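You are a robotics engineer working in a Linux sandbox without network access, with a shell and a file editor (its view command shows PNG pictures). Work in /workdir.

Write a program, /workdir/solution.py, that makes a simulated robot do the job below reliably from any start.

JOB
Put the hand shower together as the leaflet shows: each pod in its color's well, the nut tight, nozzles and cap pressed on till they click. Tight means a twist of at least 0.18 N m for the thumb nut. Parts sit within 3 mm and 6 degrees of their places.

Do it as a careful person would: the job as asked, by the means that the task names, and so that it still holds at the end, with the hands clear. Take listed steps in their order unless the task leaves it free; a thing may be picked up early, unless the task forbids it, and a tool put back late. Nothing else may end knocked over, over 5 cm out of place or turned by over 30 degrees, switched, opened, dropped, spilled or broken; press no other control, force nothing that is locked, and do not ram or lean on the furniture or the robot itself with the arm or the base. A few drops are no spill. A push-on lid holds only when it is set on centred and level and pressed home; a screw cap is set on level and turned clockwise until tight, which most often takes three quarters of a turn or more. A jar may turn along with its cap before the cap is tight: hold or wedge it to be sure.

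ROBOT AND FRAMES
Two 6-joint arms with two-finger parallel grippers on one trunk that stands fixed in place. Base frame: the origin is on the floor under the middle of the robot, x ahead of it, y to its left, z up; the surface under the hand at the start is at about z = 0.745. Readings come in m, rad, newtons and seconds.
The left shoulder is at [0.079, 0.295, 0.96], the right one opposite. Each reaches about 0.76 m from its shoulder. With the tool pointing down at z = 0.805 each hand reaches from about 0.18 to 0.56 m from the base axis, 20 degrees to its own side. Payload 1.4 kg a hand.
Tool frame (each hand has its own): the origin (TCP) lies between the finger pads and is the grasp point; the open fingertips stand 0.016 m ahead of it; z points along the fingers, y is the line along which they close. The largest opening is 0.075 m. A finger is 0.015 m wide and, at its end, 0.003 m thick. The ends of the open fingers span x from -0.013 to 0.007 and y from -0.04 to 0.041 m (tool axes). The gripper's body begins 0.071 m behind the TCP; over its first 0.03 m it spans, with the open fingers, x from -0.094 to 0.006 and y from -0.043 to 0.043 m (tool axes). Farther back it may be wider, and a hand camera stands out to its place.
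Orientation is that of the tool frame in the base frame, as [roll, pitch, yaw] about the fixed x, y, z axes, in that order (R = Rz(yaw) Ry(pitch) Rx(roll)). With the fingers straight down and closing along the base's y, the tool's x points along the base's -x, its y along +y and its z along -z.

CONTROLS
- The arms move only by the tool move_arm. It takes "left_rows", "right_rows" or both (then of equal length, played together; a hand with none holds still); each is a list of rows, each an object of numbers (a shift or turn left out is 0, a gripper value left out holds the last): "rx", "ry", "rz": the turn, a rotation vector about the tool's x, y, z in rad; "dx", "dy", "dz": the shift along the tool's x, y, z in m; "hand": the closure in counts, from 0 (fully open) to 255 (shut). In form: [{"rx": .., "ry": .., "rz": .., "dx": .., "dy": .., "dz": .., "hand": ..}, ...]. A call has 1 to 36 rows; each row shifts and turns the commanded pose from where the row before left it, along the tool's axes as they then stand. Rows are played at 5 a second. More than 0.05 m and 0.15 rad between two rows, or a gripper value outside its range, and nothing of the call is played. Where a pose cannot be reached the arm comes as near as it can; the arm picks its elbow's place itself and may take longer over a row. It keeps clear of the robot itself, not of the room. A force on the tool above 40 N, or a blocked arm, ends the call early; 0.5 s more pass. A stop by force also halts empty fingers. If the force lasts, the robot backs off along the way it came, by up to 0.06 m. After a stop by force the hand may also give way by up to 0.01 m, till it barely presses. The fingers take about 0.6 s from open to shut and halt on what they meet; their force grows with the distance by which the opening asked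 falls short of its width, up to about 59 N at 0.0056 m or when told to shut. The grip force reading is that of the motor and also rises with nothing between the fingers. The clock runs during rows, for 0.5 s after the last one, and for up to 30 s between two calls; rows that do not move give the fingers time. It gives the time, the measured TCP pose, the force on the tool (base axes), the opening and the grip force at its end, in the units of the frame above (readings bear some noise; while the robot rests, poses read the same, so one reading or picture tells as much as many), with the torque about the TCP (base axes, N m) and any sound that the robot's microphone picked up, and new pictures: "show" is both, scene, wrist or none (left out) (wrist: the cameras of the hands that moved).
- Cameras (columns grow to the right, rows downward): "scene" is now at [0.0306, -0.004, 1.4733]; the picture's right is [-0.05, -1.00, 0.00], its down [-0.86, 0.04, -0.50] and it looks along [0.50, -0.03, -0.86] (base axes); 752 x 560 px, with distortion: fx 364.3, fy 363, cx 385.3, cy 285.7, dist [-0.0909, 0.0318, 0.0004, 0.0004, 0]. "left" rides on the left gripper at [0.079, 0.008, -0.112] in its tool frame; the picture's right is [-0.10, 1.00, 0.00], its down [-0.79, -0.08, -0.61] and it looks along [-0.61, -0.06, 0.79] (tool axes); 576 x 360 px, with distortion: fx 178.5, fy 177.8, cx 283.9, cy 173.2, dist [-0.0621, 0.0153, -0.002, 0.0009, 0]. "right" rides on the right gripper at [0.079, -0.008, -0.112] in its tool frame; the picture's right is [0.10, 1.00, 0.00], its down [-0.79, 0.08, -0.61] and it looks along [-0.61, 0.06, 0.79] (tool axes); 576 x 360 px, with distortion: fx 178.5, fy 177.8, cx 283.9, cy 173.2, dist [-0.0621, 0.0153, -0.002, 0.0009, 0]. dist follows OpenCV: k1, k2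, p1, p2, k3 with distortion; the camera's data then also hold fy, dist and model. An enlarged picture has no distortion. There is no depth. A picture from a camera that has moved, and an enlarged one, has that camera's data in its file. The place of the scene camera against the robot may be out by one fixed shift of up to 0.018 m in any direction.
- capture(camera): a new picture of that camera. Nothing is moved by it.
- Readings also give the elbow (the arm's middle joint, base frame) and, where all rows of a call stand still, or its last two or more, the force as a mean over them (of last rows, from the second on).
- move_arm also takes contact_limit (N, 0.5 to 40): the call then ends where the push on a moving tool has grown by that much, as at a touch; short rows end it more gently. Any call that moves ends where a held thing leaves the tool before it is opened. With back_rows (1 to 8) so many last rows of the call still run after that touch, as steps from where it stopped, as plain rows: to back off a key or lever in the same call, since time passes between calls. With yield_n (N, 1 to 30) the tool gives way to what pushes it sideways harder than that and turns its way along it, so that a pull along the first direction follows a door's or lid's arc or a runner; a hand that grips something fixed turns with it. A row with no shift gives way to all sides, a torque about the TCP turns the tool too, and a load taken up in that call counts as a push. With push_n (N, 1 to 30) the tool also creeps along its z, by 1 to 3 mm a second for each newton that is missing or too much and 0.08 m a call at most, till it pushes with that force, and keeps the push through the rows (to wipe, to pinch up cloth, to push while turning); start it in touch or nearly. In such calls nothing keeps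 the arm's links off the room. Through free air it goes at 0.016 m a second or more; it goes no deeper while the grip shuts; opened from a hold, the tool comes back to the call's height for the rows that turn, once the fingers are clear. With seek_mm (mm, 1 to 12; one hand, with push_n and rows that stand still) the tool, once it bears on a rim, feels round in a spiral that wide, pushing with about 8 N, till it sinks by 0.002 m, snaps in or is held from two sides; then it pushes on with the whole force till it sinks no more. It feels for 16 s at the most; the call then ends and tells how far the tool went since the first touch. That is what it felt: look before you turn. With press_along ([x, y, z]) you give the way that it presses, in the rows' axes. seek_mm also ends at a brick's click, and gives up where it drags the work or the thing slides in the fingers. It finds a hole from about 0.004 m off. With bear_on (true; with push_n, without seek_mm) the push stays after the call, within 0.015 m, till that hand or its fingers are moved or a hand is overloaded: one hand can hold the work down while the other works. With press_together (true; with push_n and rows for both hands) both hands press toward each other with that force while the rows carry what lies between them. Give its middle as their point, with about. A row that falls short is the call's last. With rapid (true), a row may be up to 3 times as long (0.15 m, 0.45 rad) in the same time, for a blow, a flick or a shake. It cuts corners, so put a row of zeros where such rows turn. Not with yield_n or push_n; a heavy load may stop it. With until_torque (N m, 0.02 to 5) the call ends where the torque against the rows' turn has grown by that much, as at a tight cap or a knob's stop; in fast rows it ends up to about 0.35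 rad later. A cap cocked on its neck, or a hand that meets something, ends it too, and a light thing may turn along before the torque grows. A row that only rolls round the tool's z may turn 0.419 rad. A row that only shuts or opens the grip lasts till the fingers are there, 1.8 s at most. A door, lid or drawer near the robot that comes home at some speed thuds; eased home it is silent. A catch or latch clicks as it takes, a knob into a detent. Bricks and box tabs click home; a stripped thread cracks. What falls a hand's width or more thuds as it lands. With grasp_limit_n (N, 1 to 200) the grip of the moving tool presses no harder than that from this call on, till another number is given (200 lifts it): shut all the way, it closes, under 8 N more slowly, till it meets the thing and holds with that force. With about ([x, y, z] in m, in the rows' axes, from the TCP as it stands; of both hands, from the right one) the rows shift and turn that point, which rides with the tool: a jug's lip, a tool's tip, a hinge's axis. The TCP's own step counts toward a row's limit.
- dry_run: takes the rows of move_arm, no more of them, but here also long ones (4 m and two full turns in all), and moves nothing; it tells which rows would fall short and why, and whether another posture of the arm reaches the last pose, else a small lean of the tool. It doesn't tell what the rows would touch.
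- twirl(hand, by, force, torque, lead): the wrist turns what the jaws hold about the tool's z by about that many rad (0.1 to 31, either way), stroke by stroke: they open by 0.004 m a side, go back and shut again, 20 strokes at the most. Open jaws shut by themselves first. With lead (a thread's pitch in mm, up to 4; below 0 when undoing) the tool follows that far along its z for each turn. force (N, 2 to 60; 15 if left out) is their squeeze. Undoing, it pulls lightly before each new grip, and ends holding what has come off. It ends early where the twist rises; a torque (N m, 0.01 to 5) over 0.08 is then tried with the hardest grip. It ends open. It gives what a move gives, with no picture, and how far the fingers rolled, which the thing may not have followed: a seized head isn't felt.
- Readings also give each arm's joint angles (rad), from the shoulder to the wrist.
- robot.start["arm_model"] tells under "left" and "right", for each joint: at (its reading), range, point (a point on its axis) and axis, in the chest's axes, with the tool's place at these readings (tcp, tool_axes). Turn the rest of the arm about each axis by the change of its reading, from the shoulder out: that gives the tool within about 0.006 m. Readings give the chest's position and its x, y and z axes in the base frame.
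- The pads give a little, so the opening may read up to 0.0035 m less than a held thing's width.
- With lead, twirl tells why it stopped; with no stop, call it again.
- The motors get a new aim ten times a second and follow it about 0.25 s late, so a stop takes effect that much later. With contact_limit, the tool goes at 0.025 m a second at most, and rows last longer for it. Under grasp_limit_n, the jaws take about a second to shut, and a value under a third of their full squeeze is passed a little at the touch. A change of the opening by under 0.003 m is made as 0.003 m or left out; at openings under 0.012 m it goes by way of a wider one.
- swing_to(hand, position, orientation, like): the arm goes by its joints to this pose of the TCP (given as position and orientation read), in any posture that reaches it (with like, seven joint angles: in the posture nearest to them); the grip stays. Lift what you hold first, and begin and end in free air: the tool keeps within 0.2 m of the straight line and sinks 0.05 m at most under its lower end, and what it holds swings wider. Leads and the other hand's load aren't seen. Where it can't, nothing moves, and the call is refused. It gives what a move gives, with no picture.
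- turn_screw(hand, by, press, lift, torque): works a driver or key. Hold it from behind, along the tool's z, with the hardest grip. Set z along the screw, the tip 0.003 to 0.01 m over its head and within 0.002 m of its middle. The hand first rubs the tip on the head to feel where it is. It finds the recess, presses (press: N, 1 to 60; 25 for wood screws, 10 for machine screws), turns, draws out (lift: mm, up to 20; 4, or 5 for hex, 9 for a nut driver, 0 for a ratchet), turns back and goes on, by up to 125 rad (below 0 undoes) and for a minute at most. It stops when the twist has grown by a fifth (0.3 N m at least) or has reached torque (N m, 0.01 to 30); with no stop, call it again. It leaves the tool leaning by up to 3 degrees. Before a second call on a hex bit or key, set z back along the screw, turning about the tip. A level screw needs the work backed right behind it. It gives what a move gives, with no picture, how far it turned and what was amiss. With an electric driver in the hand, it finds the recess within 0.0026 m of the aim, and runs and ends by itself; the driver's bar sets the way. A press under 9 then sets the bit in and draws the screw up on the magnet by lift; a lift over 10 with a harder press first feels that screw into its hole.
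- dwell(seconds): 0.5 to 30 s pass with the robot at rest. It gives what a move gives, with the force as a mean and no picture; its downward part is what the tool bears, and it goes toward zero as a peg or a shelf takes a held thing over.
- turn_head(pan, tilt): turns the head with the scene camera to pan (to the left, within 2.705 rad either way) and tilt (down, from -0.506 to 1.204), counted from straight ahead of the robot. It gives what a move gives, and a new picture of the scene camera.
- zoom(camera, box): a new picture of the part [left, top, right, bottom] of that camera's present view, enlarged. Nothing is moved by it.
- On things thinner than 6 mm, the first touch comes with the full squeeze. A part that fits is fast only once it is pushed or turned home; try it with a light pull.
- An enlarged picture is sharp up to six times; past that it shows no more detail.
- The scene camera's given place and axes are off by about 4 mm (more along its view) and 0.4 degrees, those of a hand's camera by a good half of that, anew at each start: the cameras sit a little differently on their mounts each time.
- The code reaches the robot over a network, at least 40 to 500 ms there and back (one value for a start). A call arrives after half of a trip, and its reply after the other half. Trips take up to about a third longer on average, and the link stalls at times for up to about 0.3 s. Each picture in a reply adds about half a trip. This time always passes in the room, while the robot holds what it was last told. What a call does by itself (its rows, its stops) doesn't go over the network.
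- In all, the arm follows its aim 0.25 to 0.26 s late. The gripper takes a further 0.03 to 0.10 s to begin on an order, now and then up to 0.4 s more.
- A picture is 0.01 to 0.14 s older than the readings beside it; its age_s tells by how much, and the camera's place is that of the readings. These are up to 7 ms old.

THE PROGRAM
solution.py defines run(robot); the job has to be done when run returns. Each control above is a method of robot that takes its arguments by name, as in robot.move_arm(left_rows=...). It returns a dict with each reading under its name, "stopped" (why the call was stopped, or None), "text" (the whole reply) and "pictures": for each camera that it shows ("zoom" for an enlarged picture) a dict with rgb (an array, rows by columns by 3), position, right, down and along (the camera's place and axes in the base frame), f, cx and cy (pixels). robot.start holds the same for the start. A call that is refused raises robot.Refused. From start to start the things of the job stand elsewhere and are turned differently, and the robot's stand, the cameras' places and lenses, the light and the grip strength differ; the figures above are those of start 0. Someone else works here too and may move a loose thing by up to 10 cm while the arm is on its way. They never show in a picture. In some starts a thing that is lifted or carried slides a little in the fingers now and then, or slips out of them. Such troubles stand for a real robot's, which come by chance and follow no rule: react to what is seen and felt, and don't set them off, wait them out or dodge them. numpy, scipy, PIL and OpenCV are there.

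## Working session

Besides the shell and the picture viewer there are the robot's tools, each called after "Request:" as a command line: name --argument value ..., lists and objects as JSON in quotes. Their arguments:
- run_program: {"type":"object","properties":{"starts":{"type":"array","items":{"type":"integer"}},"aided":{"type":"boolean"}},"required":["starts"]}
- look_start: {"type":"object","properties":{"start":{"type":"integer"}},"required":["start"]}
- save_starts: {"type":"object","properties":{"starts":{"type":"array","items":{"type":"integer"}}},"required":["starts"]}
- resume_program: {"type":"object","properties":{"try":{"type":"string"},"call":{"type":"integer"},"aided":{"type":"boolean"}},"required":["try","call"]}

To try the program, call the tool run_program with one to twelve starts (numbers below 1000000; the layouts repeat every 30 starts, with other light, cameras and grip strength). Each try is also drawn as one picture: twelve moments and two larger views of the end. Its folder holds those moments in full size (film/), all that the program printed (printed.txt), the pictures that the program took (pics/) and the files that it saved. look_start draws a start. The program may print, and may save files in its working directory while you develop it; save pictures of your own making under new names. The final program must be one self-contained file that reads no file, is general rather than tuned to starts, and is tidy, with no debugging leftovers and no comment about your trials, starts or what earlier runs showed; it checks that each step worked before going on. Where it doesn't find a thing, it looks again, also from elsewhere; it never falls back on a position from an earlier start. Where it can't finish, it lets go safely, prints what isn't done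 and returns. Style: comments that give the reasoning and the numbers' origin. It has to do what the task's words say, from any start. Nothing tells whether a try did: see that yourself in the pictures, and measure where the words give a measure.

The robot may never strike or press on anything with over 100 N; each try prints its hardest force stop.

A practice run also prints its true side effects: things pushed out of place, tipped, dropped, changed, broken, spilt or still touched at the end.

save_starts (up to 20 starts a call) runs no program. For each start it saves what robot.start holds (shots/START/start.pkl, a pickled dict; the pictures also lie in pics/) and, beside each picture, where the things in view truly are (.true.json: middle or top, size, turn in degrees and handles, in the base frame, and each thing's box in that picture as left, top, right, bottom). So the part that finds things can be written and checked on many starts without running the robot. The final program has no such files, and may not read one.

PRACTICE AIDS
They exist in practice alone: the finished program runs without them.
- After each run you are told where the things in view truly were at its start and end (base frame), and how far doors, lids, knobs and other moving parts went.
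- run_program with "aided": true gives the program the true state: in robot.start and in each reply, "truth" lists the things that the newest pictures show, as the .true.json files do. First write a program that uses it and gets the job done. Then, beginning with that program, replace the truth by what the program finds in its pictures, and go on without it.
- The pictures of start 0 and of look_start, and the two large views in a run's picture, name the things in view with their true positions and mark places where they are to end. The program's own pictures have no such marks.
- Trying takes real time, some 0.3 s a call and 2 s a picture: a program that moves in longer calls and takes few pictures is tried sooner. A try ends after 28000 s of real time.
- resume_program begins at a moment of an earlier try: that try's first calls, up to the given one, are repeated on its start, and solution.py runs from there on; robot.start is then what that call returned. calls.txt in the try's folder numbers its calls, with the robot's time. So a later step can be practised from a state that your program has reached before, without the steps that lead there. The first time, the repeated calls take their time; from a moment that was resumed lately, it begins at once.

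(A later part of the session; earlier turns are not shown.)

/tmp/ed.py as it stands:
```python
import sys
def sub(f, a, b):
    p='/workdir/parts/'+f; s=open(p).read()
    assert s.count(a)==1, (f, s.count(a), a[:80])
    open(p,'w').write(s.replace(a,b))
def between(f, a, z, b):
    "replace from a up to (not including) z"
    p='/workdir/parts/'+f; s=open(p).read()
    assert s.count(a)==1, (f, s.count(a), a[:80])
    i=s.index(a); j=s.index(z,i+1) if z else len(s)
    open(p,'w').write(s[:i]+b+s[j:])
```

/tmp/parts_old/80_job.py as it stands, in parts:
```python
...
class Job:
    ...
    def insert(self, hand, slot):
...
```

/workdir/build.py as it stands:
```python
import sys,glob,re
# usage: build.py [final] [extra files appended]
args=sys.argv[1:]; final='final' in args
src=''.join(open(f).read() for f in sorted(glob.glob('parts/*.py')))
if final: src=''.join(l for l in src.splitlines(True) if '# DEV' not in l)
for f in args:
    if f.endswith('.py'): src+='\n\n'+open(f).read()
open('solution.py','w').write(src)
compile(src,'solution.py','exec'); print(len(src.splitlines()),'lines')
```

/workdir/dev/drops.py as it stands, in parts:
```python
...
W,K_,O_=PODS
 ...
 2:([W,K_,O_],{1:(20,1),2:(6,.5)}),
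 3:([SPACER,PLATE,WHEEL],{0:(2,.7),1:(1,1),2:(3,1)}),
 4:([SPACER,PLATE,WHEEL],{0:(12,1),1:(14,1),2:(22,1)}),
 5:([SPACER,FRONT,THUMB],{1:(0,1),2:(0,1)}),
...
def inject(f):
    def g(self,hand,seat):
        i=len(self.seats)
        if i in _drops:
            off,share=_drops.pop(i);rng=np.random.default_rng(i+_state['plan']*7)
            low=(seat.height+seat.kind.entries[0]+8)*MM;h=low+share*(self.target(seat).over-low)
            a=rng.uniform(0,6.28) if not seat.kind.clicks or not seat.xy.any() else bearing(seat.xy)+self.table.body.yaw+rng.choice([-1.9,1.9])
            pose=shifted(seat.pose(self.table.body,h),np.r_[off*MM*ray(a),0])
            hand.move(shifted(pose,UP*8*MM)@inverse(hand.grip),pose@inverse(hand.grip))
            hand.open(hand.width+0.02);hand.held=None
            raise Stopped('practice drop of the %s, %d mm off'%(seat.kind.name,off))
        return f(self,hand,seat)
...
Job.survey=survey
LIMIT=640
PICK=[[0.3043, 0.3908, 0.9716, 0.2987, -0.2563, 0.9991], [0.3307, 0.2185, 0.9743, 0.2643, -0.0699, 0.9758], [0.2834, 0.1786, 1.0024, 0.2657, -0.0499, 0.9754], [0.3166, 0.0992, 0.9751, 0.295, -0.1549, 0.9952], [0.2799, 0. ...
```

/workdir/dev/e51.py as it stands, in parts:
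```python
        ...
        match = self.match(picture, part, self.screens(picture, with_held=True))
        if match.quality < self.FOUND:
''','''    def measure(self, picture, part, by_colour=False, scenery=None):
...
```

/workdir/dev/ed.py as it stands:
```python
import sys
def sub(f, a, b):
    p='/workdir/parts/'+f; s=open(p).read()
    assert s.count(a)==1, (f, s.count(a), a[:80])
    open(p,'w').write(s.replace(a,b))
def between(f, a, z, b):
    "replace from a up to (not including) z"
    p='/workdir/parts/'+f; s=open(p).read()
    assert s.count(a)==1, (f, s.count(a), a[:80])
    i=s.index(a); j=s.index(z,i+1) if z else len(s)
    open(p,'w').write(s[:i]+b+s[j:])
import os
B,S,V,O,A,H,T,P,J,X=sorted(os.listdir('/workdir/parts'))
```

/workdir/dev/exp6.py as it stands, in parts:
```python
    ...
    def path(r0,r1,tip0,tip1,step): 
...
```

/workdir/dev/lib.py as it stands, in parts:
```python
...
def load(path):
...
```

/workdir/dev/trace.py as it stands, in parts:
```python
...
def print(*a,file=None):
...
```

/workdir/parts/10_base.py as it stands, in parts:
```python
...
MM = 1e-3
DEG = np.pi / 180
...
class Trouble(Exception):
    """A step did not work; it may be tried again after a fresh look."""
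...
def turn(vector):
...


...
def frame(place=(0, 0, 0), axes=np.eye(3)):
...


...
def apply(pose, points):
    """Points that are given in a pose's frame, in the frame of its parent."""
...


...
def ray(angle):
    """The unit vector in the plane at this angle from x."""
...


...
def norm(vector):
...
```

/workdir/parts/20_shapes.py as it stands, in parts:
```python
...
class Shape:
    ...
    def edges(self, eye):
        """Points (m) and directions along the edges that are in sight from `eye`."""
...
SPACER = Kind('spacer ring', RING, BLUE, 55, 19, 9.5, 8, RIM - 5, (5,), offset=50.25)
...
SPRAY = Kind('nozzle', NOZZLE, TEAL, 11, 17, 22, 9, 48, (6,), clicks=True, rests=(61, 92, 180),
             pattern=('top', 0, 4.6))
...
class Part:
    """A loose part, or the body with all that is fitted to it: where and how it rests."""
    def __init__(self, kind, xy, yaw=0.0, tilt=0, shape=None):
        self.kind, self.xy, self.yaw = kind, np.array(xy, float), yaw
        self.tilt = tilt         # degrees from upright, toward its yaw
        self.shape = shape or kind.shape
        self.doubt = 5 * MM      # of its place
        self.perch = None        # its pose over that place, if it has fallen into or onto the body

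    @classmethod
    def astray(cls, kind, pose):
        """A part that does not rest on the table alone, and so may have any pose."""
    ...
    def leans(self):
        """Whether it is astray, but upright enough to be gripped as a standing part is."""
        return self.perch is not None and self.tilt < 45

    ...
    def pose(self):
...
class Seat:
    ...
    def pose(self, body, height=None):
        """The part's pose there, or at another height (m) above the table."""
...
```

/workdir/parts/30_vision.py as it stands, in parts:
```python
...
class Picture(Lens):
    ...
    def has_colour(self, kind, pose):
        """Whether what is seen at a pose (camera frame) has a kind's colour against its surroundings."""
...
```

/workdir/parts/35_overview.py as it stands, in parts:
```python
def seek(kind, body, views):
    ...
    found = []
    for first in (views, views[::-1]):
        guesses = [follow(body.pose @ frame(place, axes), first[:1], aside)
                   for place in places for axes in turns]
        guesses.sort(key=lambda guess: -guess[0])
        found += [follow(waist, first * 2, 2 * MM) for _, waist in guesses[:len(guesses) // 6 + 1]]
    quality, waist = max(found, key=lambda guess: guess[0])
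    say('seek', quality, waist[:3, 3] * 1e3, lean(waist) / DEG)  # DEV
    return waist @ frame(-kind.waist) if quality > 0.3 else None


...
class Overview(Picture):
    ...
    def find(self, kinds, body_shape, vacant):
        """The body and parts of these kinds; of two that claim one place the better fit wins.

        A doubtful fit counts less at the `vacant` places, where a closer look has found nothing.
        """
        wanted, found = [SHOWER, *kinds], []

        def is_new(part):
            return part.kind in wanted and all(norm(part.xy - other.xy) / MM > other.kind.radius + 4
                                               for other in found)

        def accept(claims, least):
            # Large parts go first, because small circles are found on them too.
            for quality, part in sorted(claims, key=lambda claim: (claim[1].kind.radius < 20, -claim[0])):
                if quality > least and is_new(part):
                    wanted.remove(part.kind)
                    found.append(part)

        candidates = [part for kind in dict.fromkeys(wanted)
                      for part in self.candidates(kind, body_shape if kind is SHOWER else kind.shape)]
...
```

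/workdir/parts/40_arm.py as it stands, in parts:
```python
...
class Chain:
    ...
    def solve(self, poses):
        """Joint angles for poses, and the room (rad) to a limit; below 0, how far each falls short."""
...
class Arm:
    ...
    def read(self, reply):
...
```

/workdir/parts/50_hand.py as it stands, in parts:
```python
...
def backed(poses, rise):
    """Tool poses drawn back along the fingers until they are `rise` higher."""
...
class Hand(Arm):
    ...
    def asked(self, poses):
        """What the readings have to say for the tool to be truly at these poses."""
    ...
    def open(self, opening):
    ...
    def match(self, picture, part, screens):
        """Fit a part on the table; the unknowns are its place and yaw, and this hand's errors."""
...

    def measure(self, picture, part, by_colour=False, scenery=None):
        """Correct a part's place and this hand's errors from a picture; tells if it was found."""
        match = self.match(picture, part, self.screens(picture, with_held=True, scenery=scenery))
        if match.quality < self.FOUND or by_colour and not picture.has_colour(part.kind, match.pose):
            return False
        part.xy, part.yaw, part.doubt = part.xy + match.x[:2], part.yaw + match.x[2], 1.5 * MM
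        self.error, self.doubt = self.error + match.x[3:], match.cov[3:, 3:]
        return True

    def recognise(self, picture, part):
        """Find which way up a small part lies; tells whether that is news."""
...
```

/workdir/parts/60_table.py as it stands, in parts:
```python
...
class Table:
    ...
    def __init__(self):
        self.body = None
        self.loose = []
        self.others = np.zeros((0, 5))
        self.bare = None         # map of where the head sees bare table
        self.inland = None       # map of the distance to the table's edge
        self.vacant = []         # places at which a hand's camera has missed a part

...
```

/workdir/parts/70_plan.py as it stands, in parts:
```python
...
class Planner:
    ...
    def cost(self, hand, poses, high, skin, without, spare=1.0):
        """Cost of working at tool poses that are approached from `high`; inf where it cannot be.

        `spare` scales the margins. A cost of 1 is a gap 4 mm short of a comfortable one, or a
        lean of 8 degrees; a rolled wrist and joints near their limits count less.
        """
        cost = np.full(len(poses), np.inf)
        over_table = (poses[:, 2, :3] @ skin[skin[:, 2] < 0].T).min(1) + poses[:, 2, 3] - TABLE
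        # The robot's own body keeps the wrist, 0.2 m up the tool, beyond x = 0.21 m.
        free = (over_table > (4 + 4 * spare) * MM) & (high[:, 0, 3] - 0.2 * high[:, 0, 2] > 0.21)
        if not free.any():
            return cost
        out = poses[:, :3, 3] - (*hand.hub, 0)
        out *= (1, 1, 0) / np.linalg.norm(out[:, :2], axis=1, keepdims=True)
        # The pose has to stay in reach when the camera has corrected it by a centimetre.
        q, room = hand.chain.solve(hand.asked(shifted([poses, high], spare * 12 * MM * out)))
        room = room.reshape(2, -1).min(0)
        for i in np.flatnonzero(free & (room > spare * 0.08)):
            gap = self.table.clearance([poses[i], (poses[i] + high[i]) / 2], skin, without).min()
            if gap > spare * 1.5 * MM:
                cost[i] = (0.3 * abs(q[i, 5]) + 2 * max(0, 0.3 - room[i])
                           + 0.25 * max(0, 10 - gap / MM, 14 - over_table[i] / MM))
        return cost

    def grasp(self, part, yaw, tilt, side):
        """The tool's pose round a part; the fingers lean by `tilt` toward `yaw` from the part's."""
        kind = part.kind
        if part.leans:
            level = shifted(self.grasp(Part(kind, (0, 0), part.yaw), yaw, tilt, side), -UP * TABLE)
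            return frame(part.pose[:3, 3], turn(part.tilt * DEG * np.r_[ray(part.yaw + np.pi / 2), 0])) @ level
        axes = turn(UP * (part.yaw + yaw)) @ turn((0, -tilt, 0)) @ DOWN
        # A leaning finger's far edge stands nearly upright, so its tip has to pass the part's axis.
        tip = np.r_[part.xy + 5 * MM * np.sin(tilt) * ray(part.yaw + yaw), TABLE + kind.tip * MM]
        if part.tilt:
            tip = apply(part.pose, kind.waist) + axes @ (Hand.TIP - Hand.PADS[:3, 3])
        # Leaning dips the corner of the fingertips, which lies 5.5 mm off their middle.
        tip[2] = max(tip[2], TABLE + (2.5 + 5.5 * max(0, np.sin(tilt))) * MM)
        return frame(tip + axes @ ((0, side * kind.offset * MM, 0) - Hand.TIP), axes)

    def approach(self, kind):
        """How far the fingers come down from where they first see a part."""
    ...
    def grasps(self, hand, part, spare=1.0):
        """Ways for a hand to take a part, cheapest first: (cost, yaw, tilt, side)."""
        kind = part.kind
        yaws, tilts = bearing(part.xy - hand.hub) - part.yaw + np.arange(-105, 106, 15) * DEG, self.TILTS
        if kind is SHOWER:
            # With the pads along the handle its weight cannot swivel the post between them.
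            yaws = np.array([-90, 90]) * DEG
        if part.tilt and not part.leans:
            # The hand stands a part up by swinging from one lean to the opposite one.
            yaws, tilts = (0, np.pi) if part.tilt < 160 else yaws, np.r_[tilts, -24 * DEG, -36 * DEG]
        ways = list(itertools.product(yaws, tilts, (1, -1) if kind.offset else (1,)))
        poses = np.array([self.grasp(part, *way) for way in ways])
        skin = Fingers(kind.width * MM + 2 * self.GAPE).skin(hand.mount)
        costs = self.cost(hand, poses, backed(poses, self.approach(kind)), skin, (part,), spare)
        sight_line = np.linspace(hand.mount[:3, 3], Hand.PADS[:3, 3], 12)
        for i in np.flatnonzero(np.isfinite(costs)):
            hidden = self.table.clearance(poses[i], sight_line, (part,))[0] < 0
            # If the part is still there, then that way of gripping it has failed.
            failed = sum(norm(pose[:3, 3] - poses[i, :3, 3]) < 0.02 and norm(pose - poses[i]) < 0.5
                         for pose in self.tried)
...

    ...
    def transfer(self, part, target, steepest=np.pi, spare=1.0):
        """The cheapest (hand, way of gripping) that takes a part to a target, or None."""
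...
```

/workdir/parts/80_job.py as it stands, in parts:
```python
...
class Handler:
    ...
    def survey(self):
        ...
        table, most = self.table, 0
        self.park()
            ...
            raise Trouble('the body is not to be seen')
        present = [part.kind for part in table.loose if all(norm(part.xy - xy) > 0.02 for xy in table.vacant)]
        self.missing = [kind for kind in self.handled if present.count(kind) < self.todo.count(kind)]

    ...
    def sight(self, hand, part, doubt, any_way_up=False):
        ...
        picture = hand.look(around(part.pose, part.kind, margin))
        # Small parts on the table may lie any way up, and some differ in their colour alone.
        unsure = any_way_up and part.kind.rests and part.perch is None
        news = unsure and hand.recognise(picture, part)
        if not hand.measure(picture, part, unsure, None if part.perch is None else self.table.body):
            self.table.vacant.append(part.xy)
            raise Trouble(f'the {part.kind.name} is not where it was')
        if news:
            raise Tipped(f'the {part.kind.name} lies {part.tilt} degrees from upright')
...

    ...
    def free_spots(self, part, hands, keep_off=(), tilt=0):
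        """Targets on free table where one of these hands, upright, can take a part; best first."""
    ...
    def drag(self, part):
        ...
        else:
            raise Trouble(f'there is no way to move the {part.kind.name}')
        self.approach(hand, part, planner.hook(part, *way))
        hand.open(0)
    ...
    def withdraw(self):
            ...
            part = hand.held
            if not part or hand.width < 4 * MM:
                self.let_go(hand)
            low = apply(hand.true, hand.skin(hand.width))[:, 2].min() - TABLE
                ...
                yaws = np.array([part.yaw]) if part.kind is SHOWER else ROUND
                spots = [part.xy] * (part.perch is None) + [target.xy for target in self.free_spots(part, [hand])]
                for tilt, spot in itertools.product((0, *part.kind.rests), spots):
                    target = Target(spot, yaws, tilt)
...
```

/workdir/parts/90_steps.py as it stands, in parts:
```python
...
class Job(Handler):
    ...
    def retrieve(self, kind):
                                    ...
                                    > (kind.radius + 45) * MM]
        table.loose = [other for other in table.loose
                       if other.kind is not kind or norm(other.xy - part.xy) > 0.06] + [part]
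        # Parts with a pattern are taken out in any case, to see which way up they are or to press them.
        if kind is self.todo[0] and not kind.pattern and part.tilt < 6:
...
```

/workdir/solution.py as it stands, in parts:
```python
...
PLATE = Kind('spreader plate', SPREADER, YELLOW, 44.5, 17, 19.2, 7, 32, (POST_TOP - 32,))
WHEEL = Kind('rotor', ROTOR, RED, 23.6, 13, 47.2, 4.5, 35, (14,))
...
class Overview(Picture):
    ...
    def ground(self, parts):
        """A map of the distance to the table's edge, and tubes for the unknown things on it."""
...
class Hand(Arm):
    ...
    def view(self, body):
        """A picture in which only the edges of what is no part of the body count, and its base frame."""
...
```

View /workdir/v/a.png

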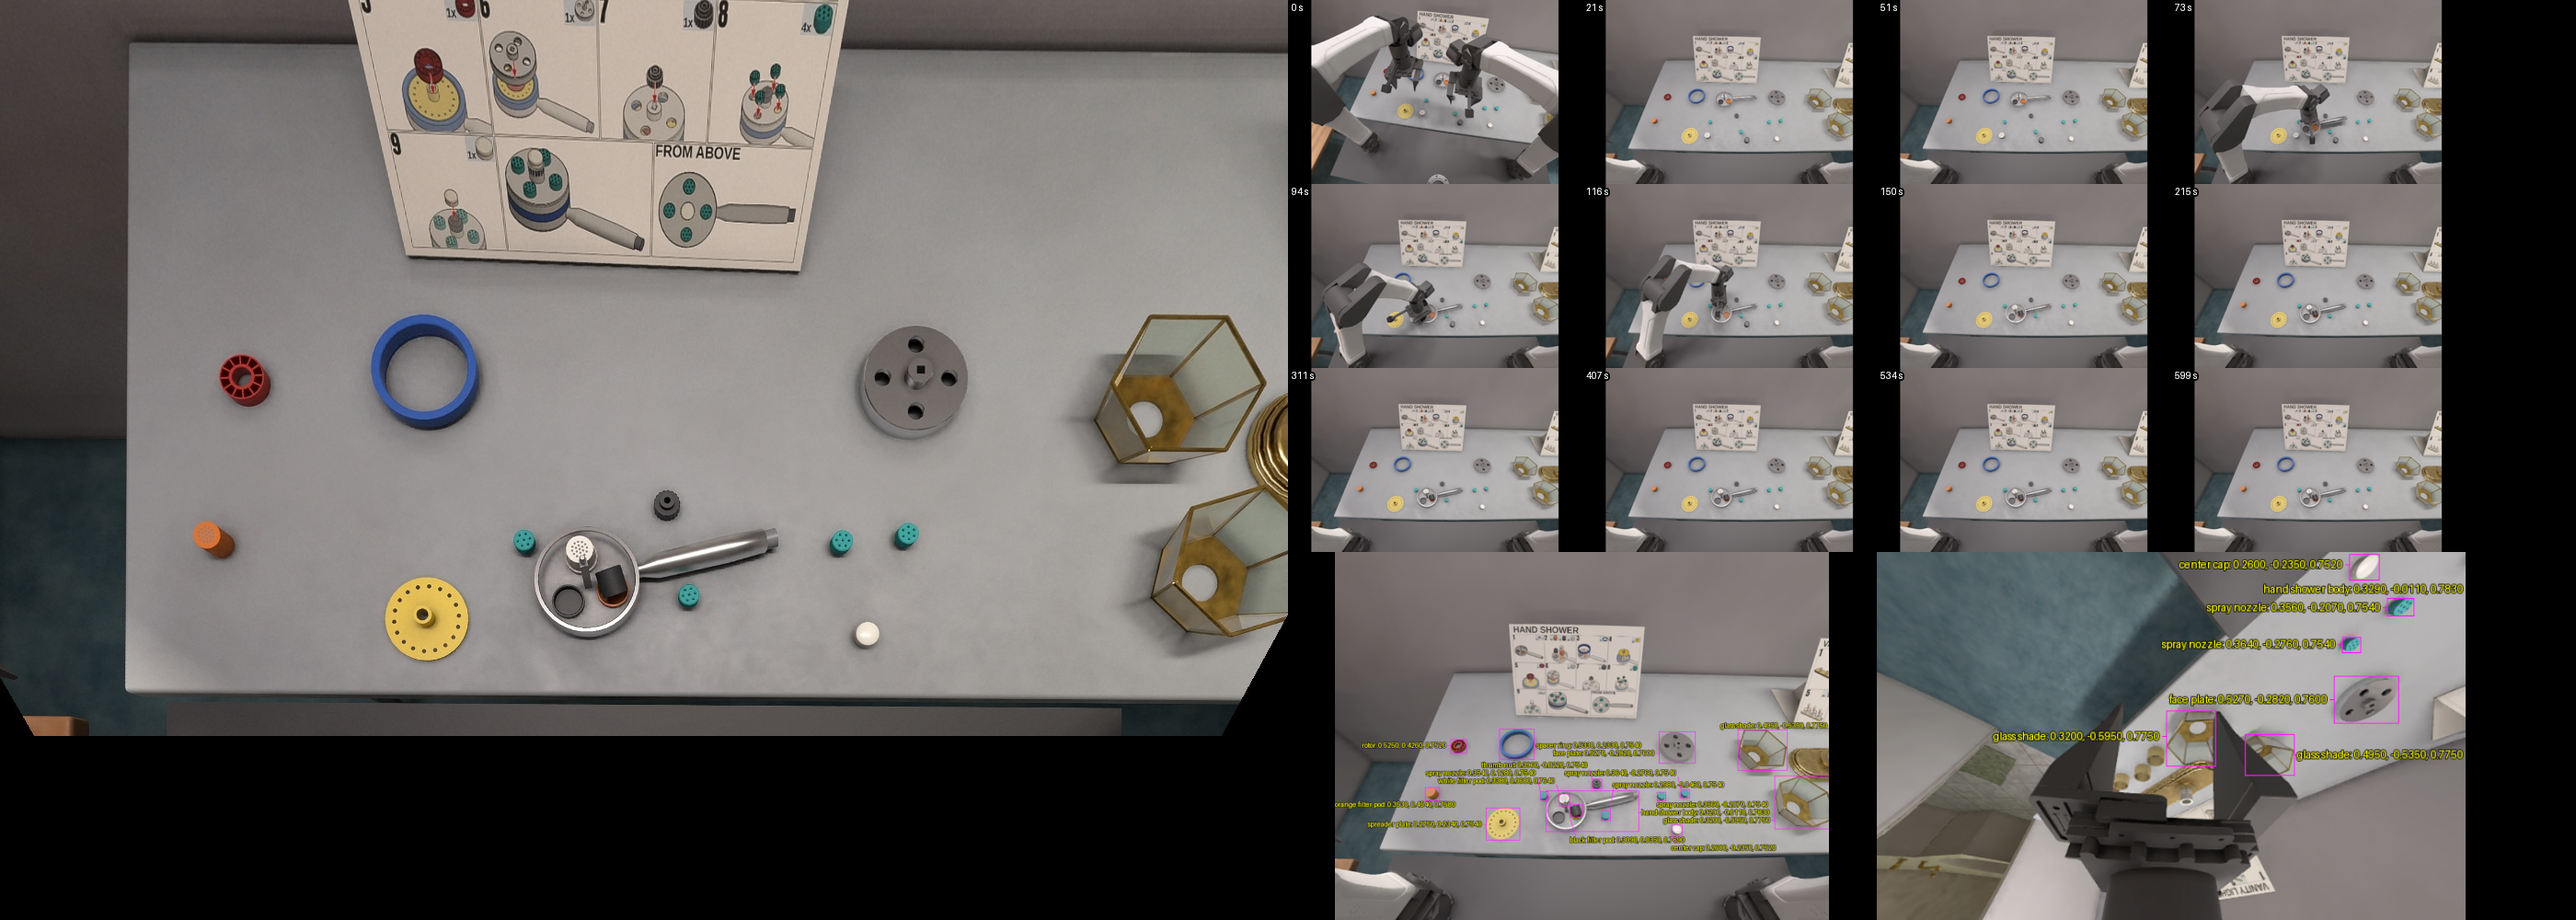

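```bash
cd /workdir && ls runs/044_start10/*.pkl runs/044_start17/*.pkl runs/044_start6/*.pkl; grep -n -i -E "out of reach|robot's" runs/044_start10/calls.txt runs/044_start17/calls.txt runs/044_start10/log.txt runs/044_start17/log.txt | cut -c1-400 | head; sed -n 257,266p runs/044_start10/log.txt | cut -c1-300; sed -n 72,80p runs/044_start17/log.txt | cut -c1-300;  sed -n 100,104p runs/044_start17/log.txt | cut -c1-300; grep -l "fell short" runs/0[34]*/log.txt
```

```text
runs/044_start10/ck_148.pkl
runs/044_start10/ck_210.pkl
runs/044_start10/ck_23.pkl
runs/044_start10/ck_268.pkl
runs/044_start10/ck_312.pkl
runs/044_start10/ck_356.pkl
runs/044_start10/ck_40.pkl
runs/044_start10/ck_67.pkl
runs/044_start10/ck_9.pkl
runs/044_start10/ck_95.pkl
runs/044_start10/seek_148.pkl
runs/044_start10/seek_268.pkl
runs/044_start10/seek_312.pkl
runs/044_start10/seek_356.pkl
runs/044_start17/ck_103.pkl
runs/044_start17/ck_149.pkl
runs/044_start17/ck_194.pkl
runs/044_start17/ck_23.pkl
runs/044_start17/ck_238.pkl
runs/044_start17/ck_293.pkl
runs/044_start17/ck_43.pkl
runs/044_start17/ck_9.pkl
runs/044_start17/seek_103.pkl
runs/044_start17/seek_149.pkl
runs/044_start17/seek_194.pkl
runs/044_start17/seek_293.pkl
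runs/044_start6/ck_126.pkl
runs/044_start6/ck_179.pkl
runs/044_start6/ck_203.pkl
runs/044_start6/ck_23.pkl
runs/044_start6/ck_255.pkl
runs/044_start6/ck_292.pkl
runs/044_start6/ck_329.pkl
runs/044_start6/ck_43.pkl
runs/044_start6/ck_73.pkl
runs/044_start6/ck_9.pkl
runs/044_start6/seek_179.pkl
runs/044_start6/seek_255.pkl
runs/044_start6/seek_292.pkl
runs/044_start6/seek_329.pkl
runs/044_start10/log.txt:261:272   489       TEXT move_arm ["right hand out of reach, approached as far as the arm can: row 6 (row 6: the arm would meet the robot's body; short by 0.008 m and 0.017 rad)"] ['truth']
runs/044_start10/log.txt:289:316   576       TEXT move_arm ["right hand out of reach, approached as far as the arm can: row 6 (row 6: the arm would meet the robot's body; short by 0.007 m and 0.017 rad)"] ['truth']
runs/044_start10/log.txt:317:360   662       TEXT move_arm ["right hand out of reach, approached as far as the arm can: row 6 (row 6: the arm would meet the robot's body; short by 0.006 m and 0.017 rad)"] ['truth']
runs/044_start17/log.txt:76:109   240       TEXT move_arm ["right hand out of reach, approached as far as the arm can: row 7 (row 7: the arm would meet the robot's body; short by 0.006 m and 0.0 rad)"] ['truth']
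runs/044_start17/log.txt:102:153   355        TEXT move_arm ["right hand out of reach, approached as far as the arm can: row 6 (row 6: the arm would meet the robot's body; short by 0.014 m and 0.052 rad)"] ['truth']
268   462     take right nozzle@[ 264.3 -111.7]/41 (0.08222,0.5585,1)
268   462      approach right nozzle@[ 264.3 -111.7]/41 [ 260.9 -108.8   73.4]
269   485       travel right to [ 257.1 -104.3  106.4] tcp[ 257.5 -103.6  107.7] F[-0.1 -1.0  0.2] Mz 0.04 w 74.8
271   486       measure nozzle q0.75 dx [-0.9  4.5 -0.1  0.4 -2.2 -0.9 -0.0 -0.4 -0.1] at [ 263.3 -107.2] 144.2 err [ -2.3 -14.0  -2.1   2.2  -2.9   5.2]
272   489       TEXT move_arm ["right hand out of reach, approached as far as the arm can: row 6 (row 6: the arm would meet the robot's body; short by 0.008 m and 0.017 rad)"] ['truth']
273   489      !! move Stopped('the right arm fell short')
273   489     !! take Stopped('the right arm fell short')
273   489    !! ferry Stopped('the right arm fell short')
273   489   !! retrieve Stopped('the right arm fell short')
273   489  !! assemble Stopped('the right arm fell short')
103   204     take right spacer ring@[301.8  68.8]/25 (-2.504,0,-1)
103   204      approach right spacer ring@[301.8  68.8]/25 [294.6  23.6  54.7]
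106   236       travel right to [282.0  33.7  88.7] tcp[281.4  32.5  86.1] F[ 0.1 -0.5  0.1] Mz 0.02 w 17.0
108   237       measure spacer ring q0.30 dx [-8.4  8.1  3.4  3.2 -3.0  1.1  0.0 -0.2 -0.9] at [293.4  76.9] 144.6 err [12.5 -3.3 -1.0  1.6  0.4  0.1]
109   240       TEXT move_arm ["right hand out of reach, approached as far as the arm can: row 7 (row 7: the arm would meet the robot's body; short by 0.006 m and 0.0 rad)"] ['truth']
110   240      !! move Stopped('the right arm fell short')
110   240     !! take Stopped('the right arm fell short')
110   240    !! ferry Stopped('the right arm fell short')
110   240   !! retrieve Stopped('the right arm fell short')
149   318     take right spacer ring@[303.7  67.8]/22 (0.3608,0,1)
149   318      approach right spacer ring@[303.7  67.8]/22 [283.6  23.5  48.0]
153   355        TEXT move_arm ["right hand out of reach, approached as far as the arm can: row 6 (row 6: the arm would meet the robot's body; short by 0.014 m and 0.052 rad)"] ['truth']
154   356       !! travel Stopped('the right arm fell short')
154   356      !! approach Stopped('the right arm fell short')
runs/032_start159/log.txt
runs/039_start32/log.txt
runs/041_start199/log.txt
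runs/044_start10/log.txt
runs/044_start17/log.txt
```

```bash
cd /workdir && cat > dev/r4.py <<'E'
exec(open('/workdir/dev/lib.py').read())
def stray(kind,xyz,tilt,yaw):
    axes=turn(tilt*DEG*np.r_[ray(yaw*DEG+np.pi/2),0])
    return Part.astray(kind,frame(np.array(xyz)*MM,axes)@frame(-kind.waist))
def show(job,part,way,side):
    hand=[h for h in job.hands if h.side==side][0]
    g=job.planner.grasp(part,*way);hi=backed(g,job.planner.approach(part.kind))
    for p in (g,hi):
        a=hand.asked(p)[0];q,room=hand.chain.solve(a)
        print(' tcp',a[:3,3],'z',a[:3,2],'x',a[:3,0],'rule',p[0,3]-0.2*p[0,2],'wrist',apply(a,(-.044,0,-.2)),'cam',apply(a,hand.mount[:3,3]),'q',q[0])
job=load('/workdir/runs/044_start10/ck_268.pkl')
p=stray(SPRAY,(264.3,-111.7,806.3),41.6,144.2);job.table.loose.append(p)
show(job,p,(0.08222,0.5585,1),'right')
for h in job.hands: print(h.side,[(round(c,1),round(y/DEG),round(t/DEG)) for c,y,t,s in job.planner.grasps(h,p)][:12])
job=load('/workdir/runs/044_start17/ck_103.pkl')
p=stray(SPACER,(293.4,76.9,776),25.5,144.6)
show(job,p,(-2.504,0,-1),'right')
p=stray(SPACER,(303.7,67.8,775.9),22.6,144.6)
show(job,p,(0.3608,0,1),'right')
E
./py dev/r4.py; grep -h -B4 "would meet" runs/032_start159/log.txt runs/039_start32/log.txt runs/041_start199/log.txt | cut -c1-200 | head -30
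```

```text
 tcp [ 0.262 -0.099  0.819] z [ 0.098 -0.085 -0.992] x [ 0.788 -0.602  0.129] rule 0.23872361049159993 wrist [ 0.208 -0.056  1.011] cam [ 0.321 -0.132  0.945] q [ 1.012  0.281  2.227  0.654  1.699 -1.475]
 tcp [ 0.258 -0.095  0.852] z [ 0.096 -0.085 -0.992] x [ 0.788 -0.602  0.128] rule 0.2350077020005286 wrist [ 0.204 -0.051  1.044] cam [ 0.317 -0.128  0.978] q [ 1.031  0.209  2.159  0.797  1.698 -1.456]
left []
right [(np.float64(6.0), 5, 32), (np.float64(6.2), -10, 32), (np.float64(7.2), 5, 40), (np.float64(7.5), -10, 40), (np.float64(8.2), 5, 46), (np.float64(8.9), 5, 50)]
 tcp [0.278 0.03  0.803] z [ 0.368 -0.239 -0.899] x [-0.929 -0.041 -0.369] rule 0.2187330950052263 wrist [0.246 0.08  0.998] cam [0.157 0.048 0.879] q [1.081 0.742 1.533 0.91  2.023 1.096]
 tcp [0.265 0.039 0.836] z [ 0.367 -0.239 -0.899] x [-0.929 -0.041 -0.368] rule 0.20551403050934636 wrist [0.233 0.089 1.032] cam [0.144 0.057 0.913] q [1.119 0.702 1.457 1.043 2.02  1.138]
 tcp [0.275 0.022 0.796] z [ 0.331 -0.212 -0.92 ] x [ 0.896 -0.236  0.377] rule 0.22265389598014593 wrist [0.169 0.074 0.963] cam [0.313 0.034 0.934] q [ 1.254  0.718  1.746  0.784  1.961 -1.585]
 tcp [0.263 0.03  0.83 ] z [ 0.331 -0.211 -0.92 ] x [ 0.896 -0.236  0.376] rule 0.21111752758028787 wrist [0.158 0.082 0.997] cam [0.301 0.042 0.968] q [ 1.289  0.663  1.683  0.915  1.957 -1.549]
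200   369  CHECKPOINT assemble spreader plate
200   369  assemble
200   369   take right rotor@[255.3 172.8] (3.039,0,1)
200   369    approach right rotor@[255.3 172.8] [254.3 172.9  20.0]
204   389      TEXT move_arm ["right hand out of reach, approached as far as the arm can: row 4 (row 4: the arm would meet the robot's body; short by 0.007 m and 0.017 rad)"] []
--
 34  1350     shut tcp[261.2 -84.2  21.7] F[ 1.2 -0.1 -0.7] Mz 0.04 w 23.0
 35  1352     move to [261.2 -84.2  66.7] tcp[263.8 -81.9  70.7] foot[260.5 -68.6  63.4] lean 100.2 F[ 0.4 -0.6  1.0] Mz 0.02 w 23.0
 36  1352     feel q0.64 dx [-0.1 -0.1  2.2  0.0  0.5 -1.2] grip [ 8.2 -0.3 15.4]
 36  1352    put right T[260.0 -80.0]/18
 37  1356      TEXT move_arm ["right hand out of reach, approached as far as the arm can: row 20 (row 20: the arm would meet the robot's body; short by 0.003 m and 0.14 rad)"] ['truth']
--
 74   130   put left T[320.0 -30.0]/0
 75   134    travel left to [316.7 -30.1  98.8] tcp[311.7 -22.2  89.0] foot[313.8 -20.3  45.1] lean 2.9 F[ 0.7 -2.5 -3.3] Mz 0.01 w 7.8
 76   134    feel q0.61 dx [ 0.0  0.0 -0.1 -0.0  0.0  0.0] grip [14.9 -0.0 41.3]
 77   136    move to [316.7 -30.1  51.8] tcp[311.2 -24.0  48.3] foot[313.6 -22.6   4.5] lean 1.9 F[-0.9  2.1  1.1] Mz -0.09 w 7.8
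 78   137     TEXT move_arm ["left hand out of reach, approached as far as the arm can: row 1 (row 1: the arm would meet the robot's body; short by 0.007 m and 0.017 rad)"] []
```

```bash
cd /workdir && cp -r parts old/parts_c16a && cat > /tmp/e.py <<'E'
import sys; sys.path.insert(0,'/workdir/dev')
from ed import *
# no colour veto at close range
sub(H,'''    def measure(self, picture, part, by_colour=False, scenery=None):''','''    def measure(self, picture, part, scenery=None):''')
sub(H,'''        if match.quality < self.FOUND or by_colour and not picture.has_colour(part.kind, match.pose):''','''        if match.quality < self.FOUND:''')
sub(J,'''        # Small parts on the table may lie any way up, and some differ in their colour alone.
        unsure = any_way_up and part.kind.rests and part.perch is None
        news = unsure and hand.recognise(picture, part)
        if not hand.measure(picture, part, unsure, None if part.perch is None else self.table.body):
''','''        on_table = part.perch is None
        news = any_way_up and on_table and part.kind.rests and hand.recognise(picture, part)
        if not hand.measure(picture, part, scenery=None if on_table else self.table.body):
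''')
# how credible a find is
sub(S,'''        self.perch = None        # its pose over that place, if it has fallen into or onto the body
''','''        self.perch = None        # its pose over that place, if it has fallen into or onto the body
        self.vague = False       # whether something else may have been taken for it
''')
sub(O,'''                    wanted.remove(part.kind)
                    found.append(part)
''','''                    wanted.remove(part.kind)
                    found.append(part)
                    part.vague = bool(part.kind.rests) and quality < 0.55
''')
sub(J,'''        present = [part.kind for part in table.loose if all(norm(part.xy - xy) > 0.02 for xy in table.vacant)]
''','''        present = [part.kind for part in table.loose if not part.vague]
''')
sub(O,'''    return waist @ frame(-kind.waist) if quality > 0.3 else None''','''    # The body's own rounds lend a small part up to a third of its edges. A large one can hardly be
    # anywhere else, and the body may hide most of it.
    return waist @ frame(-kind.waist) if quality > (0.36 if kind.rests else 0.2) else None''')
sub(X,'''        table.loose = [other for other in table.loose
                       if other.kind is not kind or norm(other.xy - part.xy) > 0.06] + [part]
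''','''        table.loose = [part] + [other for other in table.loose if other.kind is not kind
                                or not other.vague and norm(other.xy - part.xy) > 0.06]
''')
sub(J,'''        else:
            raise Trouble(f'there is no way to move the {part.kind.name}')''','''        else:
            self.table.vacant.append(part.xy)
            raise Trouble(f'there is no way to move the {part.kind.name}')''')
sub(T,'''# places at which a hand's camera has missed a part''','''# places at which the head has seen a part that no hand could get''')
sub(O,'''A doubtful fit counts less at the `vacant` places, where a closer look has found nothing.''','''A doubtful fit counts less at the `vacant` places, where going for a part has been in vain.''')
# fingers that have lost a part may have shut on the post
sub(J,'''            if not part or hand.width < 4 * MM:
''','''            # Fingers that have lost a part may have shut on the body's post.
            if not part or hand.width < 0.6 * part.kind.width * MM:
''')
sub(J,'''                spots = [part.xy] * (part.perch is None) + [target.xy for target in self.free_spots(part, [hand])]
''','''                spots = [part.xy] if part.perch is None else []
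                spots += [target.xy for target in self.free_spots(part, [hand])]
''')
# leaning parts
sub(S,'self.tilt < 45','self.tilt < 55')
sub(P,'''            return frame(part.pose[:3, 3], turn(part.tilt * DEG * np.r_[ray(part.yaw + np.pi / 2), 0])) @ level
''','''            tipped = turn(part.tilt * DEG * np.r_[ray(part.yaw + np.pi / 2), 0])
            return frame(part.pose[:3, 3], tipped) @ level
''')
sub(P,'''        if part.tilt and not part.leans:
            # The hand stands a part up by swinging from one lean to the opposite one.
            yaws, tilts = (0, np.pi) if part.tilt < 160 else yaws, np.r_[tilts, -24 * DEG, -36 * DEG]
''','''        if part.tilt:
            # The hand stands a part up by swinging from one lean to the opposite one.
            tilts = np.r_[tilts, -24 * DEG, -36 * DEG]
            yaws = yaws if part.leans or part.tilt > 160 else (0, np.pi)
''')
sub(P,'''            if gap > spare * 1.5 * MM:
                cost[i] = (0.3 * abs(q[i, 5]) + 2 * max(0, 0.3 - room[i])
                           + 0.25 * max(0, 10 - gap / MM, 14 - over_table[i] / MM))
''','''            # Right before the trunk the robot also keeps the camera's housing and the wrist away.
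            close = max(limit - x if abs(y) < 0.15 else 0 for (x, y, _), limit in
                        zip(apply(high[i], [hand.mount[:3, 3], (-0.044, 0, -0.2)]), (0.17, 0.225)))
            if gap > spare * 1.5 * MM:
                cost[i] = (0.3 * abs(q[i, 5]) + 2 * max(0, 0.3 - room[i])
                           + 0.25 * max(0, 10 - gap / MM, 14 - over_table[i] / MM, close / MM))
''')
E
python3 /tmp/e.py && cat > dev/r4.py <<'E'
exec(open('/workdir/dev/lib.py').read())
def stray(kind,xyz,tilt,yaw):
    axes=turn(tilt*DEG*np.r_[ray(yaw*DEG+np.pi/2),0])
    return Part.astray(kind,frame(np.array(xyz)*MM,axes)@frame(-kind.waist))
def show(job,p):
    job.table.others=job.table.others[np.linalg.norm(job.table.others[:,:2]-p.xy,axis=1)>(p.kind.radius+45)*MM]
    job.table.loose.append(p)
    for h in job.hands: print(p.kind.name,round(p.tilt),round(p.yaw/DEG),h.side,[(float(round(c,1)),round(y/DEG),round(t/DEG)) for c,y,t,s in job.planner.grasps(h,p)][:8])
    for target in job.free_spots(p,job.hands):
        c=job.planner.transfer(p,target) or job.planner.transfer(p,target,spare=.3)
        if c: print('   ->',c[0].side,np.array(c[1][:2])/DEG,target.xy);break
    else: print('   none')
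    job.table.loose.remove(p)
job=load('/workdir/runs/044_start10/ck_268.pkl')
show(job,stray(SPRAY,(264.3,-111.7,806.3),41.6,144.2))
job=load('/workdir/runs/044_start17/ck_103.pkl')
show(job,stray(SPACER,(301.8,68.8,776),25.5,144.6))
job=load('/workdir/runs/044_start6/ck_255.pkl')
for yaw in range(0,360,60): show(job,stray(SPRAY,(328.7,-72.4,806.4),49,yaw))
E
./py dev/r4.py
```

```text
nozzle 42 144 left [(6.5, -176, -36)]
nozzle 42 144 right [(6.8, -175, -36), (7.1, -190, -36), (7.2, 5, 40), (8.2, 5, 46), (8.9, 5, 50), (9.8, -10, 40), (11.1, 5, 32), (14.7, -10, 32)]
   -> right [ 4.826 40.   ] [ 0.35 -0.23]
spacer ring 26 145 left [(0.1, -206, 0), (0.6, -221, 0), (0.7, -146, 0), (1.0, -191, 0), (1.2, -221, 8), (1.2, -206, 8), (1.3, -146, 0), (1.4, -161, 0)]
spacer ring 26 145 right [(1.1, -57, 8), (1.2, -42, 8), (1.3, -27, 8), (1.6, -72, 0), (1.6, -12, 8), (1.9, -192, 0), (2.0, -162, 0), (2.2, -132, 0)]
   -> left [-205.556    0.   ] [ 0.455 -0.095]
nozzle 49 0 left [(7.6, -10, 40), (9.0, 5, 50)]
nozzle 49 0 right [(5.7, -2, 32), (6.7, -2, 40), (7.7, -2, 46), (8.3, -2, 50), (8.8, -2, 53)]
   -> right [-2.316 32.   ] [ 0.455 -0.185]
nozzle 49 60 left []
nozzle 49 60 right []
   -> right [-17.316  32.   ] [ 0.455 -0.185]
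nozzle 49 120 left []
nozzle 49 120 right [(2.6, -2, 8), (3.4, -2, 16), (3.5, 13, 8), (3.5, -17, 8), (4.3, 13, 16), (4.3, -17, 16), (4.3, -2, 24), (5.1, 13, 24)]
   -> right [-2.316  8.   ] [ 0.455 -0.185]
nozzle 49 180 left []
nozzle 49 180 right [(5.3, -182, -24), (6.7, -182, -36)]
   -> right [-182.316  -24.   ] [ 0.455 -0.185]
nozzle 49 -120 left []
nozzle 49 -120 right [(2.2, 178, 0), (3.4, 178, 8)]
   -> right [177.684   0.   ] [ 0.455 -0.185]
nozzle 49 -60 left [(8.6, 5, 50)]
nozzle 49 -60 right [(6.9, 178, -36)]
   -> right [177.684 -36.   ] [ 0.455 -0.185]
```

```bash
cd /workdir && python3 - <<'E'
s=open('dev/drops.py').read()
s=s.replace(" 3:([SPACER,PLATE,WHEEL],{0:(2,.7),1:(1,1),2:(3,1)}),"," 3:([W,K_,O_],{0:(0,0),1:(0,.1),2:(2,.1)}),")
s=s.replace(" 4:([SPACER,PLATE,WHEEL],{0:(12,1),1:(14,1),2:(22,1)}),"," 4:([W,K_,O_],{0:(1,.15),1:(3,.2),2:(0,0)}),")
s=s.replace("hand.open(hand.width+0.02)","hand.open(hand.width+(0.02 if share>.25 else 0.008))").replace("LIMIT=640","LIMIT=600")
open('dev/drops.py','w').write(s)
E
python3 build.py final && awk 'length>108' solution.py; (timeout 200 ./py dev/mock.py 2 | tail -3); python3 build.py dev/trace.py dev/drops.py; python3 -m pyflakes solution.py 2>/dev/null | head
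```

```text
2289 lines
        return cv2.polylines(np.zeros(self.size[::-1], np.uint8), ends.round().astype(np.int32), False, 1, 4)
        cov, qualities, coloured = np.diag([aside, aside, 10 * MM, *[step / 2] * 3]) ** 2, [], not kind.rests
                table.bare, (table.inland, table.others) = view.bare, view.ground([table.body, *table.loose])
2 robot 16s cpu 0s body [507.  53.] 
2505 lines
Traceback (most recent call last):
  File "/workdir/dev/mock.py", line 78, in <module>
    try: run(R)
         ~~~^^^
  File "<string>", line 2283, in run
  File "<string>", line 1884, in work
  File "<string>", line 1901, in persist
  File "<string>", line 1920, in register
  File "<string>", line 1707, in approach
  File "<string>", line 1683, in sight
TypeError: <lambda>() got an unexpected keyword argument 'scenery'
```

```bash
cd /workdir && grep -n "measure" dev/mock.py dev/trace.py; cat > /tmp/e.py <<'E'
import sys; sys.path.insert(0,'/workdir/dev')
from ed import *
sub(V,'''        return cv2.polylines(np.zeros(self.size[::-1], np.uint8), ends.round().astype(np.int32), False, 1, 4)
''','''        blank = np.zeros(self.size[::-1], np.uint8)
        return cv2.polylines(blank, ends.round().astype(np.int32), False, 1, thickness=4)
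''')
sub(O,'''        cov, qualities, coloured = np.diag([aside, aside, 10 * MM, *[step / 2] * 3]) ** 2, [], not kind.rests
''','''        cov = np.diag([aside, aside, 10 * MM, *[step / 2] * 3]) ** 2
        qualities, coloured = [], not kind.rests     # only the small parts have look-alikes
''')
sub(J,'''                table.bare, (table.inland, table.others) = view.bare, view.ground([table.body, *table.loose])
''','''                table.bare = view.bare
                table.inland, table.others = view.ground([table.body, *table.loose])
''')
sub(J,"part, scenery=None if on_table else self.table.body):","part, None if on_table else self.table.body):")
E
python3 /tmp/e.py; python3 build.py final && awk 'length>108' solution.py; (timeout 200 ./py dev/mock.py 2 | tail -3); python3 build.py dev/trace.py dev/drops.py
```

```text
dev/mock.py:19:Hand.look=lambda s,p:S.__setitem__('rows',S['rows']+4);Hand.measure=Hand.feel=lambda *a:True;Hand.inspect=lambda *a:np.zeros(2)
dev/trace.py:91:traced(Hand,'measure',lambda s,a,r:(a[1].kind.name,_m(),'dx',_state['match'].x*[1e3,1e3,1/DEG,1e3,1e3,1e3,1/DEG,1/DEG,1/DEG],'at',a[1].xy*1e3,'%.1f'%(a[1].yaw/DEG),'err',s.error*[1e3,1e3,1e3,1/DEG,1/DEG,1/DEG]))
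2292 lines
2 robot 792s cpu 20s body [320.  45.]  bod:l16 whi:l0 bla:l0 ora:l0 spa:l0 spr:l0 rot:l0 fac:r0 thu:r0 [The thumb nut is tight: 0.31 N m.] noz:l0 [The nozzle is seen to be home.] noz:l0 [The nozzle is seen to be home.] noz:r0 [The nozzle is seen to be home.] noz:r0 [The nozzle is seen to be home.] cap:r0 [The cap is seen to be home.] [The hand shower is assembled.]
2508 lines
```

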